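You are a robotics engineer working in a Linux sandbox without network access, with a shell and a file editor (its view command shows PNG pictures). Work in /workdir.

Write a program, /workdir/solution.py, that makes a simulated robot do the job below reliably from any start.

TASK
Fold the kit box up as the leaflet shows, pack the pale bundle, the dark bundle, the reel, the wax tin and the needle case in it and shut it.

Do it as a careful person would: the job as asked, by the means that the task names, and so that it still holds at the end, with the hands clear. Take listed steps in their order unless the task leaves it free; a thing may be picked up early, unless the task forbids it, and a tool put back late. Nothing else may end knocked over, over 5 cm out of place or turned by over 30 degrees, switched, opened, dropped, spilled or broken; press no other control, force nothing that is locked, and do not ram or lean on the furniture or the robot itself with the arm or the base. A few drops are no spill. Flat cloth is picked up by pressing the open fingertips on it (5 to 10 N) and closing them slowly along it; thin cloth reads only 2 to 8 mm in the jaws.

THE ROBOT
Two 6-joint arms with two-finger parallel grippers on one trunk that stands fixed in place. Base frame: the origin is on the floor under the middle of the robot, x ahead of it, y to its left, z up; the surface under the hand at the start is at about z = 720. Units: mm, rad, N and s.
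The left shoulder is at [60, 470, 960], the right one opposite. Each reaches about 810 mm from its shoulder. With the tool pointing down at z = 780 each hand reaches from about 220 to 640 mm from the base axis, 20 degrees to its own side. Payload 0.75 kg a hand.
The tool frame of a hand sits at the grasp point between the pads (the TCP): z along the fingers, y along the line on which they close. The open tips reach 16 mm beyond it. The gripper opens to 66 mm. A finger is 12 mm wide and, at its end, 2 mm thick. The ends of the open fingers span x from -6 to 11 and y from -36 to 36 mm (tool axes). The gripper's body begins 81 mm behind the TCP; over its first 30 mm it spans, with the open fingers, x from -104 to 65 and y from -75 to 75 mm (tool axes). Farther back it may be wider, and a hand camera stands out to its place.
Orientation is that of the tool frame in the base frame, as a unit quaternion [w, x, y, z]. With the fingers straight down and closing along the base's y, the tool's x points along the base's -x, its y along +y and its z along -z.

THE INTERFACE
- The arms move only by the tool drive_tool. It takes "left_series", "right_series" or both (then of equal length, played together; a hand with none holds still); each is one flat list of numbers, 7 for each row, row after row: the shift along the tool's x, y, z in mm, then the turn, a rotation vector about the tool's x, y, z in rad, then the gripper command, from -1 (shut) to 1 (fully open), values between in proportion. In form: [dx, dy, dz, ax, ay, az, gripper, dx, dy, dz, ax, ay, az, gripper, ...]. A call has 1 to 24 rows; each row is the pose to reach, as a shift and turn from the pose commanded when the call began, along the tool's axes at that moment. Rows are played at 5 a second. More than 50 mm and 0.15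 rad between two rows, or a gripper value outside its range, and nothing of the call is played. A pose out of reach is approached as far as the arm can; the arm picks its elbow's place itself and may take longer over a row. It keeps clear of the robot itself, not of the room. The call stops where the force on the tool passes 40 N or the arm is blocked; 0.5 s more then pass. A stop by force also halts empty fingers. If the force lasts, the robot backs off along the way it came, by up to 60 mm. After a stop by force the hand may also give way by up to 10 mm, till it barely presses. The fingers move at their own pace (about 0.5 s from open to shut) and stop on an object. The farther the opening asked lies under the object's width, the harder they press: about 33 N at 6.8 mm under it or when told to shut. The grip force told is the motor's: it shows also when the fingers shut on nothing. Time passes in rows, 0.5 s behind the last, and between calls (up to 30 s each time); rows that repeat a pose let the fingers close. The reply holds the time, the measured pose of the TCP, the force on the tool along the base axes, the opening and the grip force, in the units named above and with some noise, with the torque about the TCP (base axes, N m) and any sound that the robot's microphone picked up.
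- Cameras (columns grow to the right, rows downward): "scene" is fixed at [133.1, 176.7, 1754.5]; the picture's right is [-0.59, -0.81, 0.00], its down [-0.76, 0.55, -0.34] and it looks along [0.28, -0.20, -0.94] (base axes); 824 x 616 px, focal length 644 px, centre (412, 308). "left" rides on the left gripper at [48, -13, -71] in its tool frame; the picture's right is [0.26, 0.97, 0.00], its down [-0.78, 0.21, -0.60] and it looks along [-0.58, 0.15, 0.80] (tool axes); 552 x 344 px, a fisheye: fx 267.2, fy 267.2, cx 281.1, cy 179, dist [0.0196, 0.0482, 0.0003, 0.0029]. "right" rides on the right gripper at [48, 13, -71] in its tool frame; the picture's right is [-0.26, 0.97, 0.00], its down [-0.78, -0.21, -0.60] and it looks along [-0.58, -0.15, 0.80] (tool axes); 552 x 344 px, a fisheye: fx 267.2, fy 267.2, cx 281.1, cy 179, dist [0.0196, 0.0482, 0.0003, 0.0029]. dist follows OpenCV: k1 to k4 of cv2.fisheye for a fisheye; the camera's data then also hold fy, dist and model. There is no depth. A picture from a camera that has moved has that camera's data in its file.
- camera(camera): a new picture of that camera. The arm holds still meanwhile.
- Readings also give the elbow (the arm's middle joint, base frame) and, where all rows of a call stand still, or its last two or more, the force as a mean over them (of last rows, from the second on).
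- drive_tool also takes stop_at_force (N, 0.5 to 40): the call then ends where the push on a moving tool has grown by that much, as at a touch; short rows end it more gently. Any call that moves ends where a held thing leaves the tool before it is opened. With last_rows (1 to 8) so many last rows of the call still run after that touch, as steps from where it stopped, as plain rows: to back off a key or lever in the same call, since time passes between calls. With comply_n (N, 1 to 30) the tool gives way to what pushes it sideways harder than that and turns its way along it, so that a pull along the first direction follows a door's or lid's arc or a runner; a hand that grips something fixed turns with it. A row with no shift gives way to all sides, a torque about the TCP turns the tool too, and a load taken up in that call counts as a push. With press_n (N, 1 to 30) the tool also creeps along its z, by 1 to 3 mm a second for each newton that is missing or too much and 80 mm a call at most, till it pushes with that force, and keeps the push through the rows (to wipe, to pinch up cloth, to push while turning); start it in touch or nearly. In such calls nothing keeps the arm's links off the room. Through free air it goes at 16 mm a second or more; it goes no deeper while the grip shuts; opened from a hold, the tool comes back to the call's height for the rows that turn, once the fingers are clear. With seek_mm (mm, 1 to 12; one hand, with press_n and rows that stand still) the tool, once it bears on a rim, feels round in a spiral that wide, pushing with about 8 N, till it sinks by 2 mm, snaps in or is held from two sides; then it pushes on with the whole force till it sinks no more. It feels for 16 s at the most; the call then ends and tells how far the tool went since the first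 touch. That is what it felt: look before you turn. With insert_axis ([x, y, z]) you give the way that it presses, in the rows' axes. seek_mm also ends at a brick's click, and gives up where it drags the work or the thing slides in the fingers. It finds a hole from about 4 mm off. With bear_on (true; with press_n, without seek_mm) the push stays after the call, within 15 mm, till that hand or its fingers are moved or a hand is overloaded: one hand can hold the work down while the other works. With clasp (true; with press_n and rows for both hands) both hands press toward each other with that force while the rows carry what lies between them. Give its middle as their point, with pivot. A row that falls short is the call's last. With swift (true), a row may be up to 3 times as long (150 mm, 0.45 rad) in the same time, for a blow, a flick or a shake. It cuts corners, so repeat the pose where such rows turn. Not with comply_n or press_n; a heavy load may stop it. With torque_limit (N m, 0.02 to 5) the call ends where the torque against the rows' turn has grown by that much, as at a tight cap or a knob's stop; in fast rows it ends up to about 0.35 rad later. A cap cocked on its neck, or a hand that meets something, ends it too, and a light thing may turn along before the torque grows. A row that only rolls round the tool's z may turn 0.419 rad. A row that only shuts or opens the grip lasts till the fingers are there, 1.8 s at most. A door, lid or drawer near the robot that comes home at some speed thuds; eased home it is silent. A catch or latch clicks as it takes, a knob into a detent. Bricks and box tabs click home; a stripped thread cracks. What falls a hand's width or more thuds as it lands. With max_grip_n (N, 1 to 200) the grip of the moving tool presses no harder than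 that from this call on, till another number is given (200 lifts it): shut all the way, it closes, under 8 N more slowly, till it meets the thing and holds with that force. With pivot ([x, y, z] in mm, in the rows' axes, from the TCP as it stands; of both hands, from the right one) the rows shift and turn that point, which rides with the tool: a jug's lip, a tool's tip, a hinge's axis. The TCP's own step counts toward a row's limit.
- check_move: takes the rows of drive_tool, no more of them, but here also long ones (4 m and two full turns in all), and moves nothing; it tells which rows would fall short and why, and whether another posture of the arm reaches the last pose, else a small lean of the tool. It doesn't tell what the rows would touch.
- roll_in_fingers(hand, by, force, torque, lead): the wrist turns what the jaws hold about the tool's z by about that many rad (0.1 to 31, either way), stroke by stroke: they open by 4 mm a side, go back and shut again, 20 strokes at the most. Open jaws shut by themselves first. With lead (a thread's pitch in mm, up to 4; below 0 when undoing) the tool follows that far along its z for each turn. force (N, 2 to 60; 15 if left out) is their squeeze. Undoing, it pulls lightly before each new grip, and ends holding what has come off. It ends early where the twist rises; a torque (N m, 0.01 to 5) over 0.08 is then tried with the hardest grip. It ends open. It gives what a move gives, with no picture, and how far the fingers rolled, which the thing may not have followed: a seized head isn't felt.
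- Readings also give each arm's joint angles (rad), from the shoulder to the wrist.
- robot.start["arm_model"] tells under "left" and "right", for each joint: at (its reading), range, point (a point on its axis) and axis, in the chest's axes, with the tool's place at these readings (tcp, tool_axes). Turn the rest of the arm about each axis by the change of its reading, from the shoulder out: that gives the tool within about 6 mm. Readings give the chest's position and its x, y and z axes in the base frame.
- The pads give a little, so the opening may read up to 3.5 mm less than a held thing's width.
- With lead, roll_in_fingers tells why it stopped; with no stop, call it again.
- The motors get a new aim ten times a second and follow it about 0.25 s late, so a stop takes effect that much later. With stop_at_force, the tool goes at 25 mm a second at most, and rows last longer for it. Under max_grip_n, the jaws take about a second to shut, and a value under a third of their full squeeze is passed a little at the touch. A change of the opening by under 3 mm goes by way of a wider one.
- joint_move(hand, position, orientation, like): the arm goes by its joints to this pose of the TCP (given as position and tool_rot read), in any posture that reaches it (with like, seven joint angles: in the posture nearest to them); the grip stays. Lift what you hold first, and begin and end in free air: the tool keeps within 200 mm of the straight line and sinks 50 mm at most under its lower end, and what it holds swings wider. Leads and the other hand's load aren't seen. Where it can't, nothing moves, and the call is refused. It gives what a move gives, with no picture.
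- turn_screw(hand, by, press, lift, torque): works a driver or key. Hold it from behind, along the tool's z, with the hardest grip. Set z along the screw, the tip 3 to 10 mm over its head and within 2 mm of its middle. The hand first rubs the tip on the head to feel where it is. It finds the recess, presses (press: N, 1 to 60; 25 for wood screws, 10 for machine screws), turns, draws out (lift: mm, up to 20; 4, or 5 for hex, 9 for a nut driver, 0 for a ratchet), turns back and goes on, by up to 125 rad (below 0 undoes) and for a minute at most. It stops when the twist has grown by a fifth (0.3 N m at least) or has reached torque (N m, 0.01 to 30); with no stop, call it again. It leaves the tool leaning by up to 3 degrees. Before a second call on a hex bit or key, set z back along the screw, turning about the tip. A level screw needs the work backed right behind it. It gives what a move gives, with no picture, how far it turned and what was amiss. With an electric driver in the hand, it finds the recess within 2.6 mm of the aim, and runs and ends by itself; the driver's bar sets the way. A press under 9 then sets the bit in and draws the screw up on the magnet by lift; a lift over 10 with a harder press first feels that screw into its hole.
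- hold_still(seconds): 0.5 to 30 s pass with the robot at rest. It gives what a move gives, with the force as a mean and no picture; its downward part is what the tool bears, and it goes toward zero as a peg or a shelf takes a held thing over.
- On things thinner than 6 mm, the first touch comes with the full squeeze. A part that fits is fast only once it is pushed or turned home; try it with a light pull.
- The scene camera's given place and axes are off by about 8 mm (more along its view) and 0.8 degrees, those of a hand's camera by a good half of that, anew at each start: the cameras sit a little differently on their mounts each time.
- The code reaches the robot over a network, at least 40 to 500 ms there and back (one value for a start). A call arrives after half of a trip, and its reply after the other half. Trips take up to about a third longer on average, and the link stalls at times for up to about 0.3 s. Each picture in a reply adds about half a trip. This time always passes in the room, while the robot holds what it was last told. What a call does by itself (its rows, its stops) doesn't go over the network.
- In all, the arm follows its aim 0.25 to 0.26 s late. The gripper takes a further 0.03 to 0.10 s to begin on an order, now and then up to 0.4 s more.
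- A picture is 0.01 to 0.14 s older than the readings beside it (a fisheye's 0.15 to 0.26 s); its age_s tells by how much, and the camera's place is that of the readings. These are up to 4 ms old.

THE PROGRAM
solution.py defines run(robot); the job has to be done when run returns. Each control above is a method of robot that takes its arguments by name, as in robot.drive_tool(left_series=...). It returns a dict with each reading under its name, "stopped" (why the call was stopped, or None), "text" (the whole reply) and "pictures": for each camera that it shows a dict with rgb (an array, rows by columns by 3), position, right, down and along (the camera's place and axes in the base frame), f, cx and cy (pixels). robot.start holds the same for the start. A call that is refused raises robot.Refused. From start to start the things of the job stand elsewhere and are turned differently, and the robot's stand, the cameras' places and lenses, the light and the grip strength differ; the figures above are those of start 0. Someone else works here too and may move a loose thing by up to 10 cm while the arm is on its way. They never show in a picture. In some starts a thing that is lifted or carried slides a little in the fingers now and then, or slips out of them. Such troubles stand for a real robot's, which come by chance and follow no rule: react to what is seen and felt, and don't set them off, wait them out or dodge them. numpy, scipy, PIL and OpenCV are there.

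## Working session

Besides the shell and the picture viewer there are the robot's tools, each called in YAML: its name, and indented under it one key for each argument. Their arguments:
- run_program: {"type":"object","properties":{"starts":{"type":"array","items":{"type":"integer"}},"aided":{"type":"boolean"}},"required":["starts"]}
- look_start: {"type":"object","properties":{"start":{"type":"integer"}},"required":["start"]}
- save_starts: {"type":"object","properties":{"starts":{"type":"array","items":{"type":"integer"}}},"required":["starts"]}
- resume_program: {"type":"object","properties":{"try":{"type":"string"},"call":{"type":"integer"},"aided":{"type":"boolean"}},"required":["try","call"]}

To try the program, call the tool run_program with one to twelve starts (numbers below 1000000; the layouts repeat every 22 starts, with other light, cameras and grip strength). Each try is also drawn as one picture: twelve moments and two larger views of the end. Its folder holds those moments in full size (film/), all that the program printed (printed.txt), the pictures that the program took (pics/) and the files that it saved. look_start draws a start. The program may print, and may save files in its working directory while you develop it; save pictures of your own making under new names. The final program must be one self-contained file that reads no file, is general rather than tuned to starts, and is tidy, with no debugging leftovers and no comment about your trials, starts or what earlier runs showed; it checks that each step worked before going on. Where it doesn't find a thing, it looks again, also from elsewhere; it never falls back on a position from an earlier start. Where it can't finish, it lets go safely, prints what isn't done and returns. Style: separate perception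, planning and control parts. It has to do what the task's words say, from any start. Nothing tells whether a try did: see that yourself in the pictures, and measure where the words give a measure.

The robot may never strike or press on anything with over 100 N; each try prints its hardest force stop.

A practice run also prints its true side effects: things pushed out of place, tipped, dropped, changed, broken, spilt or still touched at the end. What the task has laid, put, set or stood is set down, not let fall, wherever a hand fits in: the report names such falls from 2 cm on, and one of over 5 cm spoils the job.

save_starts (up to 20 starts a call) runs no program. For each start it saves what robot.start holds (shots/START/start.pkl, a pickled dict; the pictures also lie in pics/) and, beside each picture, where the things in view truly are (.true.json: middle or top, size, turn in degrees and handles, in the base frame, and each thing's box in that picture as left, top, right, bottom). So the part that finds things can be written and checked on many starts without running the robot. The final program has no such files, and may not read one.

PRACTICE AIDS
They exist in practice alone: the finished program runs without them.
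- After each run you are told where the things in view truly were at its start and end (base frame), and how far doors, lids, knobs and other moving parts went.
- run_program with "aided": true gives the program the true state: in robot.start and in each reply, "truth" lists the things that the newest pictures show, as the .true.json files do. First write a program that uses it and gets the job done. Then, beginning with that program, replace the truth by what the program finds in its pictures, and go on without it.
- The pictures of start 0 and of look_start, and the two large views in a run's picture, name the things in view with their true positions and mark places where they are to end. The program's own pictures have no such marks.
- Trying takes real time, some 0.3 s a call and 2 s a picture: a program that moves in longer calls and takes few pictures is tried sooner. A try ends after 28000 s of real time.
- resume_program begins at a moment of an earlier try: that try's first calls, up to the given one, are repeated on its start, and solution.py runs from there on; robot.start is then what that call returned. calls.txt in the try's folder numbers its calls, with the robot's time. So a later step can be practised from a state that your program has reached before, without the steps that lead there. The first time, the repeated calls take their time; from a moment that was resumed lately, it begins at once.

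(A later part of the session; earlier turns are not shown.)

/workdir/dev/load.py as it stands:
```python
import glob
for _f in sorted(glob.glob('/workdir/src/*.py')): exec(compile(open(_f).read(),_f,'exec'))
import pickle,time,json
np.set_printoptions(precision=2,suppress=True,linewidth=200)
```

```bash
cd /workdir; cat src/40_vision.py; cat dev/e11.py dev/dry.py dev/tile.py
```

```text
# ======================================================================================
# Perception: pictures and edges
# ======================================================================================

Edges = namedtuple("Edges", "points seen normals owners")


class View:
    """A picture, its lens and the planes in which edges are sought."""

    def __init__(self, camera, picture):
        self.camera, self.lens, self.reported = camera, picture, camera_pose(picture)
        self.rgb = picture["rgb"].astype(np.float32)
        red, green, blue = cv2.split(cv2.GaussianBlur(self.rgb, (0, 0), 0.8))
        self.light, self.warmth = red + green + blue, red - blue
        self.tint = self.warmth / (self.light + 30)

    def project(self, eye, points):
        """Pixels of points in the room, seen from the camera pose `eye`."""
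        lens, local = self.lens, (points - eye[:3, 3]) @ eye[:3, :3]
        if lens.get("model") == "fisheye":
            radius = np.hypot(local[..., 0], local[..., 1]) + 1e-9
            angle = np.minimum(np.arctan2(radius, local[..., 2]), 1.5)
            scale = self._fisheye(angle) / radius
        else:
            scale = 1 / np.maximum(local[..., 2], 1)
        return local[..., :2] * scale[..., None] * (lens["f"], lens.get("fy", lens["f"])) + (lens["cx"], lens["cy"])

    def _fisheye(self, angle):
        return angle * np.polyval([*self.lens["dist"][::-1], 1], angle ** 2)

    def shows(self, pixels, border=4):
        size = np.array(self.light.shape[::-1])
        return ((pixels >= border) & (pixels < size - border)).all(-1)

    @staticmethod
    def sample(plane, pixels):
        grid = pixels.astype(np.float32).reshape(len(pixels), -1, 2)
        values = cv2.remap(plane, grid, None, cv2.INTER_LINEAR, borderMode=cv2.BORDER_REPLICATE)
        return values.reshape(pixels.shape[:-1] + plane.shape[2:])

    def across(self, eye, points, tangents, outward):
        """Pixels of edge points and the unit directions, in the picture, that lead outward across the edges."""
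        pixels = self.project(eye, points)
        along = unit(self.project(eye, points + tangents) - pixels)
        normals = along[:, ::-1] * (1, -1)
        return pixels, normals * np.sign(((self.project(eye, points + outward) - pixels) * normals).sum(1))[:, None]

    def misfit(self, eye, edges, points=None):
        """Pixel misfit of matched edges, and its change per unit twist of the points."""
        points = edges.points if points is None else points
        pixels = self.project(eye, points)
        slope = np.stack([((self.project(eye, points + step) - pixels) * edges.normals).sum(1) for step in np.eye(3)], 1)
        return ((edges.seen - pixels) * edges.normals).sum(1), np.c_[slope, np.cross(points, slope)]


def strongest_step(steps, allowed, offsets, least):
    """Offset of the strongest allowed step in each row (nearer ones are preferred), and whether there is one."""
    score = np.where(allowed, steps * (1 - 0.3 * (offsets / offsets[-1]) ** 2), 0)
    rows, best = np.arange(len(score)), np.clip(score.argmax(1), 1, len(offsets) - 2)
    before, peak, after = (steps[rows, best + k] for k in (-1, 0, 1))
    shift = np.clip((before - after) / np.minimum(2 * (before - 2 * peak + after), -1e-3), -0.5, 0.5)
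    return offsets[best] + shift * (offsets[1] - offsets[0]), score[rows, best] > least


def card_rim(view, eye, box):
    """The card's visible edges: points, tangents, outward directions, owning panels, and which stand against the room."""
    frames, origin = box.frames(), eye[:3, 3]
    parts = [(carry(frame, RIMS[name][0]), RIMS[name][1] @ frame[:3, :3].T,
              np.tile(frame[:3, 2], (len(RIMS[name][0]), 1)), np.full(len(RIMS[name][0]), index))
             for index, (name, frame) in enumerate(frames.items())]
    points, normals, faces, owners = (np.concatenate(column) for column in zip(*parts))
    tangents = np.cross(faces, normals)
    outward = unit(np.cross(points - origin, tangents))
    outward *= np.sign((outward * normals).sum(1))[:, None]
    distance = np.linalg.norm(points - origin, axis=1)
    seen = box.first_hit(origin, points - 0.5 * normals, frames) > distance - 4
    points = points + faces * np.sign((faces * outward).sum(1))[:, None] * THICK / 2
    seen &= view.shows(view.project(eye, points)) & ((points - origin) @ eye[:3, 2] > 20)
    free = np.isinf(box.first_hit(origin, points + outward * (distance * 4 / view.lens["f"])[:, None], frames))
    return tuple(column[seen] for column in (points, tangents, outward, owners, free))


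def match_outline(view, eye, box, window):
    """Match the card's outline against the room to steps from card colour to a cooler one."""
    points, tangents, outward, owners, free = card_rim(view, eye, box)
    points, tangents, outward, owners = points[free], tangents[free], outward[free], owners[free]
    if not len(points):
        return Edges(points, points[:, :2], points[:, :2], owners)
    pixels, normals = view.across(eye, points, tangents, outward)
    offsets = np.arange(-window - 4, window + 4.1, 0.5)
    line = pixels[:, None] + offsets[:, None] * normals[:, None]
    warmth, tint, light = (view.sample(plane, line) for plane in (view.warmth, view.tint, view.light))
    inner, outer = np.s_[:, :-16], np.s_[:, 16:]
    allowed = ((tint[inner] > 0.11) & (tint[inner] - tint[outer] > 0.1) & (tint[outer] < 0.1)
               & (light[outer] > 0.33 * light[inner]) & view.shows(line[outer], 1) & view.shows(line[inner], 1))
    offset, found = strongest_step(warmth[:, 6:-10] - warmth[:, 10:-6], allowed, offsets[8:-8], 8)
    return Edges(*(column[found] for column in (points, pixels + normals * offset[:, None], normals, owners)))


def robust_step(misfit, slopes, scale, offset, spread):
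    """Least-squares step that discounts misfits beyond `scale` pixels; `offset` and `spread` give the prior."""
    step, prior = np.zeros(len(spread)), np.diag(1 / np.asarray(spread, float) ** 2)
    for widen in (3, 2, 1.4, 1, 1):
        weights = 1 / (1 + ((misfit - slopes @ step) / (scale * widen)) ** 2) ** 2 / max(scale, 1) ** 2
        step = np.linalg.solve(slopes.T @ (slopes * weights[:, None]) + prior,
                               slopes.T @ (weights * misfit) - prior @ offset)
    return step


def align_view(view, eye, box, windows):
    """Move the camera pose `eye` till the card's outline fits the picture; gives the edges that fit."""
    moved = np.zeros(6)
    for window in windows:
        now = eye @ nudge(moved)
        edges = match_outline(view, now, box, window)
        misfit, slopes = view.misfit(now, edges)
        moved += robust_step(misfit, -slopes @ twists(now), window / 4, moved, vec(8, 8, 8, 2.5, 2.5, 2.5))
    good = abs(view.misfit(eye @ nudge(moved), edges)[0]) < 1.5
    return Edges(*(column[good] for column in edges))


def _finger_edges():
    """Points, tangents and outward directions of the open fingertips' outlines, in the tool frame."""
    rows = []
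    for s in SIGNS:
        near, far = TIP + vec(4.75, s * OPEN / 2, 0), TIP + vec(-4.75, s * OPEN / 2, 0)
        lines = ((far, EX, (1.5, 8), -s * EY),
                 (far + 0.15 * s * EY, vec(-0.363, 0.1 * s, -1), (2, 22), -EX),
                 (near + 3.97 * s * EY, vec(0.202, 0.442 * s, -1), (2, 14), EX))
        rows += [(start + along * t, unit(along), outward)
                 for start, along, span, outward in lines for t in np.linspace(*span, 8)]
    return tuple(np.array(column) for column in zip(*rows))


FINGER_EDGES = _finger_edges()


def match_fingers(views, mount):
    """Match the dark fingertips, which stand still in all of a hand's pictures, against what passes behind them."""
    view, (points, tangents, outward) = views[0], FINGER_EDGES
    plane = cv2.GaussianBlur(np.percentile([v.rgb[..., 0] for v in views], 70, axis=0).astype(np.float32), (0, 0), 0.7)
    shift = np.zeros(3)
    for window in (24, 16, 10, 6, 3, 3):
        eye = pose(position=shift) @ mount
        pixels, normals = view.across(eye, points, tangents, outward)
        offsets = np.arange(-window - 1, window + 1.1, 0.5)
        light = view.sample(plane, pixels[:, None] + offsets[:, None] * normals[:, None])
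        offset, found = strongest_step(light[:, 4:] - light[:, :-4], True, offsets[2:-2], 12)
        edges = Edges(points[found], (pixels + normals * offset[:, None])[found], normals[found], found[found])
        misfit, slopes = view.misfit(eye, edges)
        shift += robust_step(misfit, -slopes[:, :3], window / 4, shift, vec(5, 5, 5))
    return edges


# ======================================================================================
# Perception: calibration against the flat card
# ======================================================================================

class Calibration:
    """Finds the errors of both arms and of the scene camera from pictures of the flat card."""

    WIDE, NARROW = (30, 30, 20, 20, 12, 12, 8, 5, 3, 3), (8, 5, 3, 3)

    def __init__(self, cameras, box):
        self.cameras, self.box = cameras, box
        self.views, self.edges, self.fingers = [], [], {}
        sizes = np.cumsum([3] + [len(camera.errors) for camera in cameras.values()])
        self.columns = {name: slice(a, b) for name, a, b in zip(cameras, sizes, sizes[1:])}

    def add(self, view):
        self.views.append(view)
        self.edges.append(self._match(view, self.WIDE))
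        self._adjust()

    def finish(self):
        """Refine everything together; gives for each camera how many of its pictures fit well."""
        for hand in HANDS:
            views = [view for view in self.views if view.camera == hand]
            self.fingers[hand] = views[0], match_fingers(views, self.cameras[hand].true_mount())
        for _ in range(2):
            self._adjust()
            self.edges = [self._match(view, self.NARROW) for view in self.views]
        self._adjust()
        good = dict.fromkeys(self.cameras, 0)
        for view, edges in zip(self.views, self.edges):
            good[view.camera] += (abs(self._misfit(view, edges)[0]) < 1.2).sum() > max(30, 0.7 * len(edges.points))
        return good

    def _match(self, view, windows):
        edges = align_view(view, self.cameras[view.camera].true_camera(view.reported)[0], self.box, windows)
        return edges._replace(points=carry(inverse(on_table(self.box.place)), edges.points))

    def _misfit(self, view, edges):
        eye, motions = self.cameras[view.camera].true_camera(view.reported)
        card = on_table(self.box.place)
        misfit, slopes = view.misfit(eye, edges, carry(card, edges.points))
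        block = np.zeros((len(misfit), self.columns["scene"].stop))
        block[:, :3] = slopes @ twists(pose(position=card[:3, 3]))[:, [0, 1, 5]]
        block[:, self.columns[view.camera]] = -slopes @ motions
        return misfit, block

    def _finger_misfit(self, hand):
        (view, edges), mount = self.fingers[hand], self.cameras[hand].true_mount()
        misfit, slopes = view.misfit(mount, edges)
        block = np.zeros((len(misfit), self.columns["scene"].stop))
        block[:, self.columns[hand]][:, 12:] = -slopes @ np.c_[np.eye(6)[:, :3], twists(mount)[:, 3:]]
        return misfit, block

    def _adjust(self):
        spread = np.concatenate([(100, 100, 30)] + [3 * camera.SPREAD for camera in self.cameras.values()])
        for scale in (20, 6, 2, 1):
            rows = [self._misfit(view, edges) for view, edges in zip(self.views, self.edges)]
            rows += [self._finger_misfit(hand) for hand in self.fingers] * 3
            errors = np.concatenate([np.zeros(3)] + [camera.errors for camera in self.cameras.values()])
            step = robust_step(*(np.concatenate(column) for column in zip(*rows)), scale, errors, spread)
            self.box.place += step[:3]
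            for name, camera in self.cameras.items():
                camera.errors += step[self.columns[name]]


def guess(rig,name,v):
    if rig.key=='dry': rig.room.box.folds[name]=v
def crease(f,name,dx=0,dy=0):
    c=Crease(f.box,name);c.origin=c.origin+f.box.way(dx,dy);return c
def fold_side(f,name,hand,k,hold):
    rig=f.rig
    for n in range(2):
        if f.box.folds[name]>70: break
        f.sweep(hand,crease(f,name,0,-30),142,f.box.point(*hold,THICK),**k);guess(rig,name,78);see(rig,'swept',(hand,'scene'))
def probe(rig):
    import re
    h='right';a=rig.arms[h]
    for lean,flip,z,y in((0,1,725,-30),(-20,1,725,-30),(-20,-1,725,-30),(-40,1,725,-30),(-20,1,790,-30),(-20,1,725,-200),(0,1,725,-330),(0,1,850,-100)):
        Ts=[finger_pose(Style(lean,flip),-EZ,-EX,vec(x,y,z)) for x in np.linspace(310,195,24)]
        o=inverse(rig.drives[h].command);rows=[]
        for T in Ts: st=o@T;rows+=[*st[:3,3],*rotation_vector(st[:3,:3]),1]
        t=rig.robot.r.check_move(right_series=[float(v) for v in rows])['text'];m=re.search(r'row (\d+)[^;]*body',t)
        if m:
            T=Ts[int(m[1])-1];e=a.errors;a.errors=0*e;b=a.body(a.solve(T),66);a.errors=e;b=b[b[:,2]-b[:,3]<860];i=(b[:,0]-b[:,3]).argmin()
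            log('probe',lean,flip,z,y,'tip x',carry(T,TIP)[0].round(),'ball',b[i])
        else: log('probe',lean,flip,z,y,t[:200])
def run(robot):
    rig=begin(robot);f=Folder(rig)
    k={'209_106':dict(preload=6),'-61_-36':dict(preload=8),'1_-140':dict(preload=10)}.get(rig.key,dict(preload=8,tilt=12));log(k)
    f.drag(vec(388,0,0));rig.retire('left');see(rig,'dragged');save('s0',rig)
    fold_side(f,('side',-1),'right',k,(45,15))
    fold_side(f,('side',1),'right',k,(-45,15))
    rig.retire('right');see(rig,'sides');save('s1',rig)
    if rig.key=='209_106': probe(rig)
# dry run: python3 dev/dry.py e11 ; follows the aims exactly and reports margins
import sys,json
exec(open('/workdir/dev/load.py').read())
exec(open('/workdir/dev/x.py').read().replace("open('log.txt','w')","__import__('sys').stdout"))
class R: count=0;Refused=Exception
W={};rows=[0,0]
def play(self,aims,**o):
    n=max(map(len,aims.values()));rows[0]+=n;rows[1]+=1
    for k in range(n):
        for h,s in aims.items():
            d=self.drives[h];c=d.command;d.command=d.advance(s[min(k,len(s)-1)]);st=inverse(c)@d.command
            W['step']=max(W.get('step',0),np.linalg.norm(st[:3,3])/50,np.linalg.norm(rotation_vector(st[:3,:3]))/.15)
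        for h in aims:
            b=self.body(h);a=self.arms[h];q=self.drives[h].aim.joints;m=np.minimum(q-a.LOW,a.HIGH-q)
            for key,v in (('margin'+h[0],(round(float(m.min()),2),int(m.argmin()))),('hands',round(gap_between(b,self.body(other(h))).min())),('room'+h[0],round(self.room.clearance(b[36:]).min()))):
                W[key]=min(W.get(key,v),v)
    return True
Rig.play=play;Rig.joints=lambda s,h:s.drives[h].aim.joints;Rig.width=lambda s,h:s.drives[h].aim.opening or 55.
def report(tag):
    print(f'{tag:12s}',{k:(round(float(v),2) if k=='step' else v) for k,v in W.items()},'t=%d'%(rows[0]*.2+rows[1]*.75));W.clear()
Folder.note=lambda s,t,h:report('  '+t) if '-v' in sys.argv else None
def begin(robot):
    r=R();r.start=pickle.load(open('/workdir/shots/15/start.pkl','rb'));rig=Rig(r);rig.room.box=Box(eval(os.environ.get('PLACE','(423,-22,-12)')));rig.key='dry'
    for h in HANDS:
        d=rig.drives[h];d.aim=d.aim._replace(joints=resting_posture(rig.arms[h]));d.command=d.advance(d.aim);d.known=True
    return rig
def see(rig,tag='',cams=()): report(tag);return {}
def save(*a,**k): pass
DRY=True
for e in sys.argv[1].split(','): exec(open(f'/workdir/dev/{e}.py').read())
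run(None)
import sys,cv2,numpy as np,glob,json,os
# tile.py run cols names...   (scene pictures are cropped round --c x,y)
a=sys.argv[1:];c=(400,0);half=260;S=1.0
while a[0].startswith('--'):
    k,v=a[0],a[1];a=a[2:]
    if k=='--c': c=tuple(map(float,v.split(',')))
    if k=='--h': half=float(v)
    if k=='--s': S=float(v)
run=glob.glob(f'/workdir/runs/{int(a[0]):03d}_*')[0];cols=int(a[1]);ims=[]
fs=[]
for n in a[2:]:
    if n in('scene','left','right'): fs+=sorted(glob.glob(f'{run}/pics/*_{n}.png'))[1:]
    elif n=='all': fs+=sorted(glob.glob(f'{run}/pics/*.png'))[3:]
    elif '-' in n:
        lo,hi=map(int,n.split('-'));fs+=[f for f in sorted(glob.glob(f'{run}/pics/*.png')) if lo<=int(os.path.basename(f)[:3])<=hi]
    elif n.isdigit(): fs+=sorted(glob.glob(f'{run}/pics/{int(n):03d}_*.png'))
    else: fs+=sorted(glob.glob(f'{run}/{n}'))
for f in fs:
    im=cv2.imread(f)
    if f.endswith('scene.png'):
        p=json.load(open(f[:-3]+'json'))
        u,v=np.meshgrid(np.linspace(half,-half,int(552*S)),np.linspace(half,-half,int(344*S))*344/552)
        d=np.stack([c[0]+v,c[1]+u,0*u+740],-1)-p['position']
        m=np.stack([p['cx']+p['f']*(d@p['right'])/(d@p['along']),p['cy']+p['f']*(d@p['down'])/(d@p['along'])],-1).astype(np.float32)
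        im=cv2.convertScaleAbs(cv2.remap(im,m[...,0],m[...,1],cv2.INTER_CUBIC),alpha=1.5)
    else: im=cv2.resize(im,(int(552*S),int(344*S)),interpolation=cv2.INTER_AREA if S<1 else cv2.INTER_CUBIC)
    cv2.putText(im,os.path.basename(f)[:-4],(4,14),0,.5,(0,255,255));ims.append(im)
while len(ims)%cols: ims.append(0*ims[0])
cv2.imwrite('/workdir/tmp/a.png',np.vstack([np.hstack(ims[i:i+cols]) for i in range(0,len(ims),cols)]))
```

```bash
cd /workdir; cut -c1-190 runs/021_start13/log.txt | head -120
```

```text
   Style(lean=35, flip=1)
   2       r [-100.7 -118.9   31.8] lag [-1.3  0.3  0.4] F [-6 -3  3] w 27.2 | holder [-1.5  0.8 -1. ] #227 feL=11 sL=88
   5       r [ -76.2 -109.4   31.5] lag [  6.2 -16.5   0.1] F [-17 -25  17] w 59.6 | holder [ 7.2  7.  -0. ] #229 feL=26 sL=110 front=-9 ridge=7 tilt 2
   8       r [-119.1  -30.9   35. ] lag [-32.   20.1   3.5] F [-5 -5  4] w 51.8 | holder [13.8 10.7 -1.1] #231 feL=9
  squeezed r [-87.4 -35.3  33.8] lag [-5.8  4.   2.4] F [-7 -3  4] w 14.8 | holder [13.8 10.2 -1. ] #233 sL=89 feL=9
## ear t=362 call 240 [417.1  10.9   7.5] sL=74 feL=11 sR=76
   Style(lean=-25, flip=1)
   2       r [  97.1 -117.1   31.1] lag [-1.8  1.6  0.3] F [17  6 -6] w 26.9 | holder [-0.7  0.2 -0.5] #257 feR=12 sR=91
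   5       r [  97.2 -112.1   33.6] lag [ 15.4 -19.5   2.7] F [ -8 -12   5] w 60.7 | holder [-1.  -0.   0.1] #259 feR=16 sR=108 front=-4 tilt 1
   8       r [ 62.1 -13.   34.8] lag [-24.3  37.7   4. ] F [-14  -9   4] w 52.7 | holder [-0.8 -1.  -0.5] #261 sR=82 feR=2
  squeezed r [ 81.3 -36.6  32.6] lag [0.4 2.3 1.8] F [-5 -3  3] w 15.1 | holder [-0.8 -1.3 -0.4] #263 sR=81 feR=2
## ear t=416 call 271 [416.8   9.6   7.1] sL=74 feL=11 sR=76 feR=2
   Style(lean=-10, flip=1)
   2       l [-99.  115.3  32.8] lag [ 0.7 -3.1  3.3] F [-4  6  6] w 26.9 | holder [-0.9 -1.5 -1.1] #287 beL=9 sL=93
   5       l [-81.6 103.6  31.6] lag [ 0.8 11.2  2.1] F [-15  29  19] w 60.5 | holder [ 11.3 -12.5   1.1] #289 beL=13 front=-2 sL=111 back=-4
   !! 290 drive_tool ['stopped in row 2 (left hand): the force on the tool passed its limit at 40 N (the readings are from after the stop); the commanded pose is now the measured one']
   8       l [-82.7 101.6  29.2] lag [0. 0. 0.] F [ 4 -7 -2] w 63.3 #291 beL=2 sL=85
  squeezed l [-74.5  34.5  41.8] lag [ 7.1 -4.  12.3] F [-4 10  1] w 15.3 | holder [-0.3 -1.7 -2.7] #293 beL=1
## ear t=461 call 301 [455.7  -3.5   0.2] sL=74 feL=9 sR=76 feR=2
   Style(lean=25, flip=-1)
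   2       l [ 97.5 116.2  34.1] lag [-1.4 -2.5  3.3] F [17 -9 -4] w 27.0 | holder [ 0.1 -0.7 -0.4] #315 beR=11 sR=90
   5       l [ 98.7 112.8  34.8] lag [16.9 20.   3.9] F [-9 14  6] w 60.6 | holder [-0.  -0.8 -0.1] #317 beR=16 sR=107 back=-3 tilt 1
   8       l [98.3 55.3 40.8] lag [12.   4.6  9.9] F [-8 16  7] w 51.4 | holder [ 0.1 -0.7  0.1] #319 beR=15 sR=112 back=-5 tilt 1
  squeezed l [80.1 34.3 35.7] lag [-0.7 -4.6  4.8] F [-15  11   4] w 14.9 | holder [-0.1 -0.6 -0.5] #321 sR=112 beR=2
## ear t=507 call 329 [453.7  -4.4   0.7] sL=74 feL=9 sR=76 feR=2 beR=4
saved s2 after call 330
   Style(lean=35, flip=1)
  hooked   r [   1.9 -167.6    5.5] lag [-2.  -7.4 -0.7] F [-16 -22  29] w 66.1 | holder [-0.4  1.2 -1.5] #346 
  lifted   r [  14.3 -125.3  102.3] lag [ 10.4 -10.4  16. ] F [ 3  2 -5] w 65.9 | holder [-0.3  0.6 -0.6] #348 
   1       r [  13.1 -124.6   91.5] lag [ 9.3 -9.8 15.2] F [ 2  1 -7] w 65.9 | holder [-0.2  0.7 -0.5] #352 
   3       r [ -5.9 -56.8  92.1] lag [-9.8  5.2  2.8] F [-5 -8  2] w 29.9 | holder [ 0.1  0.6 -0.3] #354 
   4       r [  4.5 -45.8  74.2] lag [ 0.6 -7.9 -0.3] F [-5 -9  3] w 29.9 | holder [ 0.6  0.4 -0.5] #356 
## front t=563 call 363 [456.7  -2.3   0.8] sL=74 feL=9 sR=76 feR=2 beR=4
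saved s3 after call 363
   Style(lean=-30, flip=-1)
   1       r [  14.2 -118.6   91.6] lag [ 10.1 -10.7   7.8] F [-5 -7  2] w 7.8 | holder [ 3.3  4.  -0.5] #378 
   2       r [ -7.1 -78.3  85. ] lag [-11.2  14.9   4. ] F [-6 -8  3] w 36.8 | holder [ 3.4  3.9 -0.5] #380 
   3       r [  7.1 -92.1  65.6] lag [ 3.  -8.5 -2.8] F [-6 -8  2] w 56.7 | holder [ 3.4  3.8 -0.5] #382 
   4       r [  4.7 -88.5  49.1] lag [ 0.6 -6.3 -5.2] F [-5 -7  3] w 59.6 | holder [ 3.3  3.8 -0.5] #384 
   5       r [  1.2 -94.1  33.6] lag [ -2.9 -11.3  -9.2] F [0 2 4] w 54.0 | holder [ 3.4  3.7 -0.5] #386 
   6       r [  1.3 -72.4  35.3] lag [-2.8  7.1  0.4] F [-5 -8  4] w 36.7 | holder [ 3.1  2.9 -0.3] #388 
   7       r [  2.9 -68.5  34.3] lag [-1.2 10.8  5.1] F [-3 -5  4] w 20.7 | holder [ 2.7  2.3 -0.3] #390 
  squeezed r [ -1.5 -78.   22.1] lag [-5.6  5.2  0.3] F [-3 -4  2] w 0.0 | holder [ 2.5  2.  -0.3] #392 
  opened   r [  18.3 -104.2   23.1] lag [ 14.2 -21.    1.2] F [0 0 2] w 30.0 | holder [ 2.3  2.3 -0.3] #394 
## rolled t=609 call 400 [455.4  -3.1   0.8] sL=74 feL=9 sR=76 feR=2 beR=4
## end t=620 call 407 [455.4  -3.    0.7] sL=74 feL=9 sR=76 feR=2 beR=4
saved s4 after call 407
```

View /workdir/runs/021_start13/film.png

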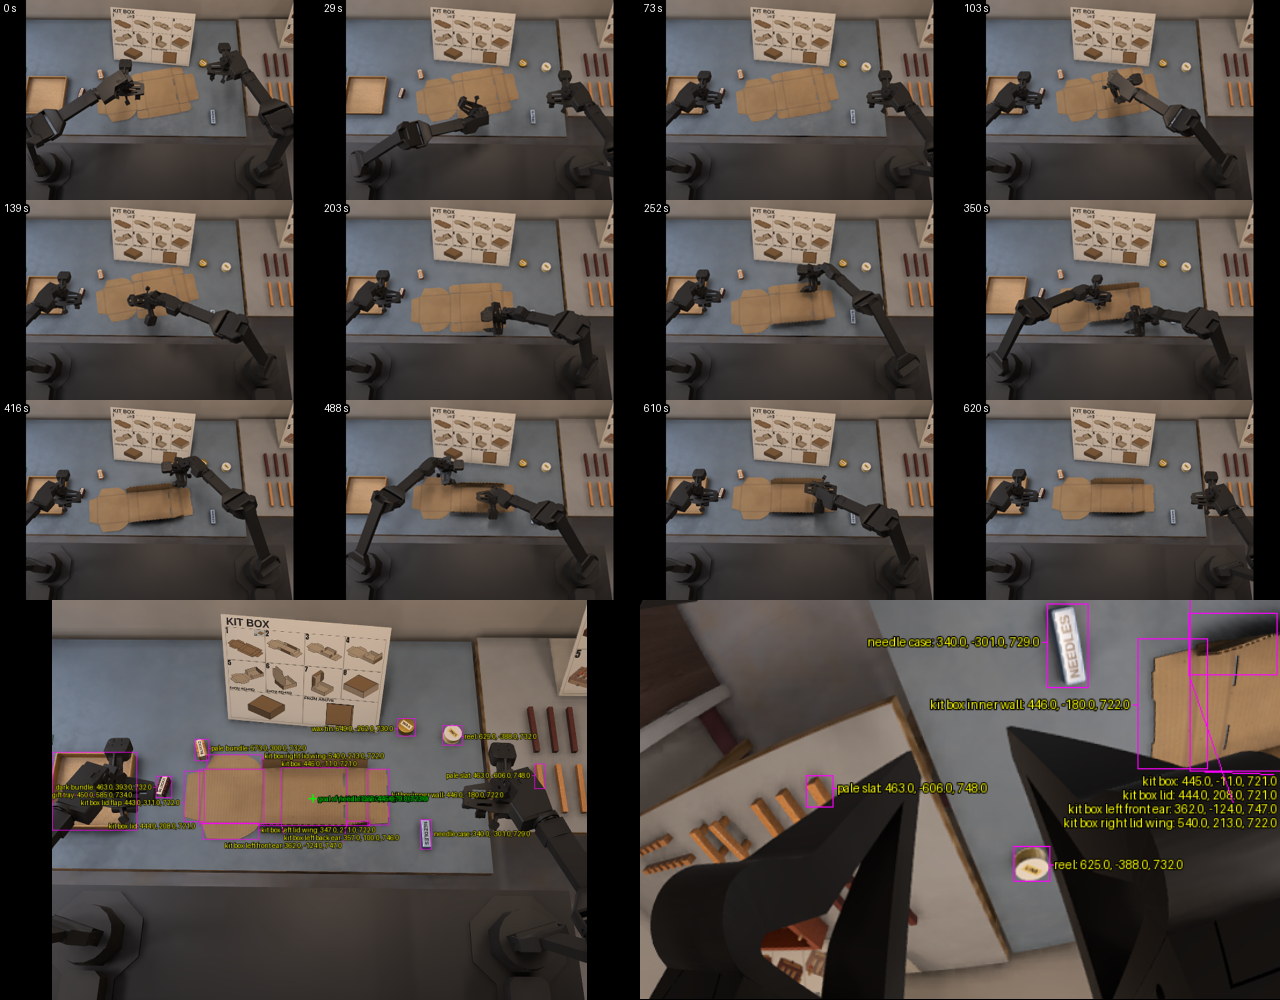

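```bash
cd /workdir; grep -h -E "hooked|lifted|preload" runs/020_*/log.txt | cut -c1-150; python3 dev/tile.py --s 0.6 21 4 1-12; ls runs/021_start13/pics | head -20
```

```text
{'preload': 8}
  hooked   r [-99.7 -26.6   5.6] lag [-0.2 -0.3 -0.9] F [-15  -5  10] w 66.0 | holder [ 0.7  0.6 -0.6] #131 
  lifted   r [-55.7 -46.6  39.2] lag [ 35.4 -20.3   3.6] F [ 1  0 -6] w 66.0 | holder [ 0.8  0.7 -0.7] #133 sL=4
  hooked   r [-98.5 -27.4   5.9] lag [ 1.  -1.  -0.6] F [-15  -7  13] w 66.0 | holder [ 0.7  1.1 -0.8] #138 sL=4
  lifted   r [-89.3 -29.8  32.1] lag [ 1.9 -3.4 -3.6] F [-12  -2  -4] w 66.0 | holder [ 0.6  1.2 -0.8] #140 sL=36
  hooked   r [ 97.6 -29.6   7.6] lag [-1.9 -3.2  1.2] F [26  8 -7] w 66.0 | holder [-0.7  0.7 -0.6] #173 
  lifted   r [49.8  4.5 32.3] lag [-41.4  30.9  -3.4] F [14  9 -7] w 66.0 | holder [-1.4  0.2 -0.9] #175 sR=8
  hooked   r [ 95.1 -25.2  10.4] lag [-4.4  1.2  3.9] F [23  7 -5] w 66.0 | holder [-1.4  0.2 -0.9] #180 sR=12
  lifted   r [ 81.9 -25.2  36.8] lag [-9.3  1.2  1.1] F [22  5 -6] w 66.0 | holder [-1.4  0.1 -0.7] #182 sR=46
  hooked   r [ 92.1 -25.1   7.2] lag [-7.4  1.2  0.7] F [22  7 -6] w 66.0 | holder [-1.3  0.1 -0.9] #187 sR=20
  lifted   r [ 77.2 -25.   30.8] lag [-14.    1.3  -4.9] F [21  5 -8] w 66.0 | holder [-1.3  0.1 -0.9] #189 sR=50
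{'preload': 6}
  hooked   r [-98.9 -26.    4.9] lag [ 0.4 -0.6  0.2] F [-11 -12  10] w 66.1 | holder [ 0.4  0.7 -0.7] #125 
  lifted   r [-60.1 -35.6  36.3] lag [ 30.9 -10.2   2.5] F [ 0  0 -7] w 66.1 | holder [ 0.2  0.8 -0.6] #127 
  hooked   r [-98.8 -27.8   4.8] lag [ 0.5 -2.4  0.1] F [-9 -9  8] w 66.1 | holder [ 0.4  0.7 -0.7] #132 
  lifted   r [-60.7 -35.6  36.3] lag [ 30.2 -10.2   2.5] F [ 0 -1 -7] w 66.1 | holder [ 0.3  0.7 -0.7] #134 
  hooked   r [-98.7 -28.    4.7] lag [ 0.6 -2.6 -0. ] F [-9 -6  7] w 66.1 | holder [ 0.5  0.7 -0.8] #139 
  lifted   r [-60.9 -34.8  36.5] lag [30.  -9.4  2.7] F [ 0  0 -6] w 66.1 | holder [ 0.5  0.6 -0.7] #141 
  hooked   r [-99.  -26.4   4.8] lag [ 0.3 -1.   0.1] F [-10  -9   9] w 66.1 | holder [ 2.2  0.2 -0.5] #173 
  lifted   r [-61.7 -34.2  36.1] lag [29.3 -8.8  2.3] F [ 1  0 -7] w 65.8 | holder [ 1.6  0.6 -0.6] #175 
  hooked   r [-100.2  -26.3    5. ] lag [-0.9 -0.9  0.3] F [-10 -10  10] w 66.1 | holder [ 1.7  0.5 -0.8] #180 
  lifted   r [-60.3 -34.   35.7] lag [30.7 -8.6  1.9] F [ 1  0 -7] w 65.8 | holder [ 1.6  0.5 -0.7] #182 
  hooked   r [-100.1  -26.     4.9] lag [-0.8 -0.6  0.2] F [ -9 -10   9] w 66.1 | holder [ 1.8  0.4 -0.8] #187 
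  lifted   r [-60.5 -33.9  35.6] lag [30.4 -8.5  1.8] F [ 0  1 -7] w 65.8 | holder [ 1.8  0.4 -0.8] #189 
  hooked   r [ 98.6 -26.7   6.6] lag [-0.8 -0.8  0.8] F [21 11 -5] w 66.1 | holder [-0.   0.3 -1.1] #222 
  lifted   r [55.3 -8.  30.2] lag [-35.8  17.9  -4.8] F [11 11 -7] w 65.5 | holder [-0.1  0.1 -1.1] #224 
  hooked   r [ 98.2 -26.9   6.5] lag [-1.3 -1.   0.7] F [20 11 -6] w 66.1 | holder [-0.5 -0.1 -1.1] #229 
  lifted   r [55.4 -8.4 30.7] lag [-35.7  17.5  -4.3] F [12 12 -7] w 65.5 | holder [-0.6 -0.3 -1.1] #231 
  hooked   r [ 97.7 -27.    6.7] lag [-1.7 -1.1  0.9] F [18 10 -6] w 66.1 | holder [-0.7 -0.3 -1.1] #236 
  lifted   r [ 92.3 -26.5  26.5] lag [0. 0. 0.] F [-8 -8  4] w 65.5 #238 
  hooked   r [ 99.3 -26.4   6.4] lag [-0.2 -0.5  0.6] F [19 12 -7] w 66.1 | holder [ 0.3 -0.1 -0.8] #272 
  lifted   r [55.5 -9.3 31.8] lag [-35.6  16.6  -3.2] F [11 11 -7] w 65.8 | holder [-0.3 -0.5 -0.6] #274 
  hooked   r [ 98.5 -26.2   7.5] lag [-0.9 -0.3  1.7] F [20 12 -5] w 66.1 | holder [-0.2 -0.7 -0.5] #279 
  lifted   r [ 89.2 -27.3  35.5] lag [-1.8 -1.5  0.5] F [19  9 -5] w 66.1 | holder [-0.8 -1.1 -0.5] #281 sR=35
{'preload': 8, 'tilt': 12}
  hooked   r [-98.  -29.8   3.8] lag [ 2.  -4.4 -4.2] F [-13  -8   7] w 65.9 | holder [-0.7  0.8 -0.5] #127 
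  lifted   r [-89.  -29.7  34.4] lag [ 2.5 -4.3 -2.9] F [-11  -3  -5] w 65.9 | holder [-0.7  0.8 -0.5] #129 sL=36
  hooked   r [ 99.3 -29.5  10.8] lag [-1.  -3.2  0.9] F [23  8 -6] w 65.9 | holder [-1.4  1.3 -0.5] #162 
  lifted   r [46.1  0.1 32. ] lag [-45.8  26.5  -7.1] F [12 10 -7] w 65.9 | holder [-1.4  1.2 -0.5] #164 sR=8
  hooked   r [ 97.4 -26.5  13.9] lag [-3.  -0.2  4. ] F [23  9 -4] w 65.9 | holder [-1.5  1.1 -0.5] #169 sR=12
  lifted   r [ 84.7 -26.3  39.7] lag [-7.1  0.   0.7] F [20  5 -5] w 65.9 | holder [-1.5  1.1 -0.5] #171 sR=44
{'preload': 10}
  hooked   r [-100.4  -30.6    3. ] lag [-0.9 -4.3 -3.5] F [-17  -8  12] w 66.0 | holder [-1.8  1.7 -0.6] #126 
  lifted   r [-93.2 -33.1  27.1] lag [-2.1 -6.8 -8.6] F [-14  -3  -4] w 66.0 | holder [-2.4  2.7 -0.7] #128 sL=28
  hooked   r [ 97.7 -29.9   9.1] lag [-1.8 -3.6  2.6] F [26  7 -6] w 66.0 | holder [-2.5  0.8 -1.3] #161 
  lifted   r [ 87.9 -31.4  37.7] lag [-3.3 -5.1  2. ] F [22  4 -4] w 66.0 | holder [-2.8  0.7 -1.3] #163 sR=36
  hooked   r [ 92.3 -23.5  17.6] lag [-5.4  2.9 11.2] F [10 -1  0] w 66.0 | holder [ 1.3  0.3 -1.1] #197 sR=27
  lifted   r [ 82.3 -23.9  31.6] lag [-6.8  2.5  6.4] F [18  3  0] w 66.0 | holder [ 1.3  0.4 -1.1] #199 sR=47
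245_right.json
245_right.png
261_right.json
261_right.png
263_right.json
263_right.png
266_right.json
266_right.png
268_right.json
268_right.png
274_right.json
274_right.png
275_scene.json
275_scene.png
293_right.json
293_right.png
295_right.json
295_right.png
297_right.json
297_right.pngTraceback (most recent call last):
  File "/workdir/dev/tile.py", line 29, in <module>
    cv2.imwrite('/workdir/tmp/a.png',np.vstack([np.hstack(ims[i:i+cols]) for i in range(0,len(ims),cols)]))
                                     ~~~~~~~~~^^^^^^^^^^^^^^^^^^^^^^^^^^^^^^^^^^^^^^^^^^^^^^^^^^^^^^^^^^^^
    return _nx.concatenate(arrs, 0, dtype=dtype, casting=casting)
           ~~~~~~~~~~~~~~~^^^^^^^^^^^^^^^^^^^^^^^^^^^^^^^^^^^^^^^
ValueError: need at least one array to concatenate
```

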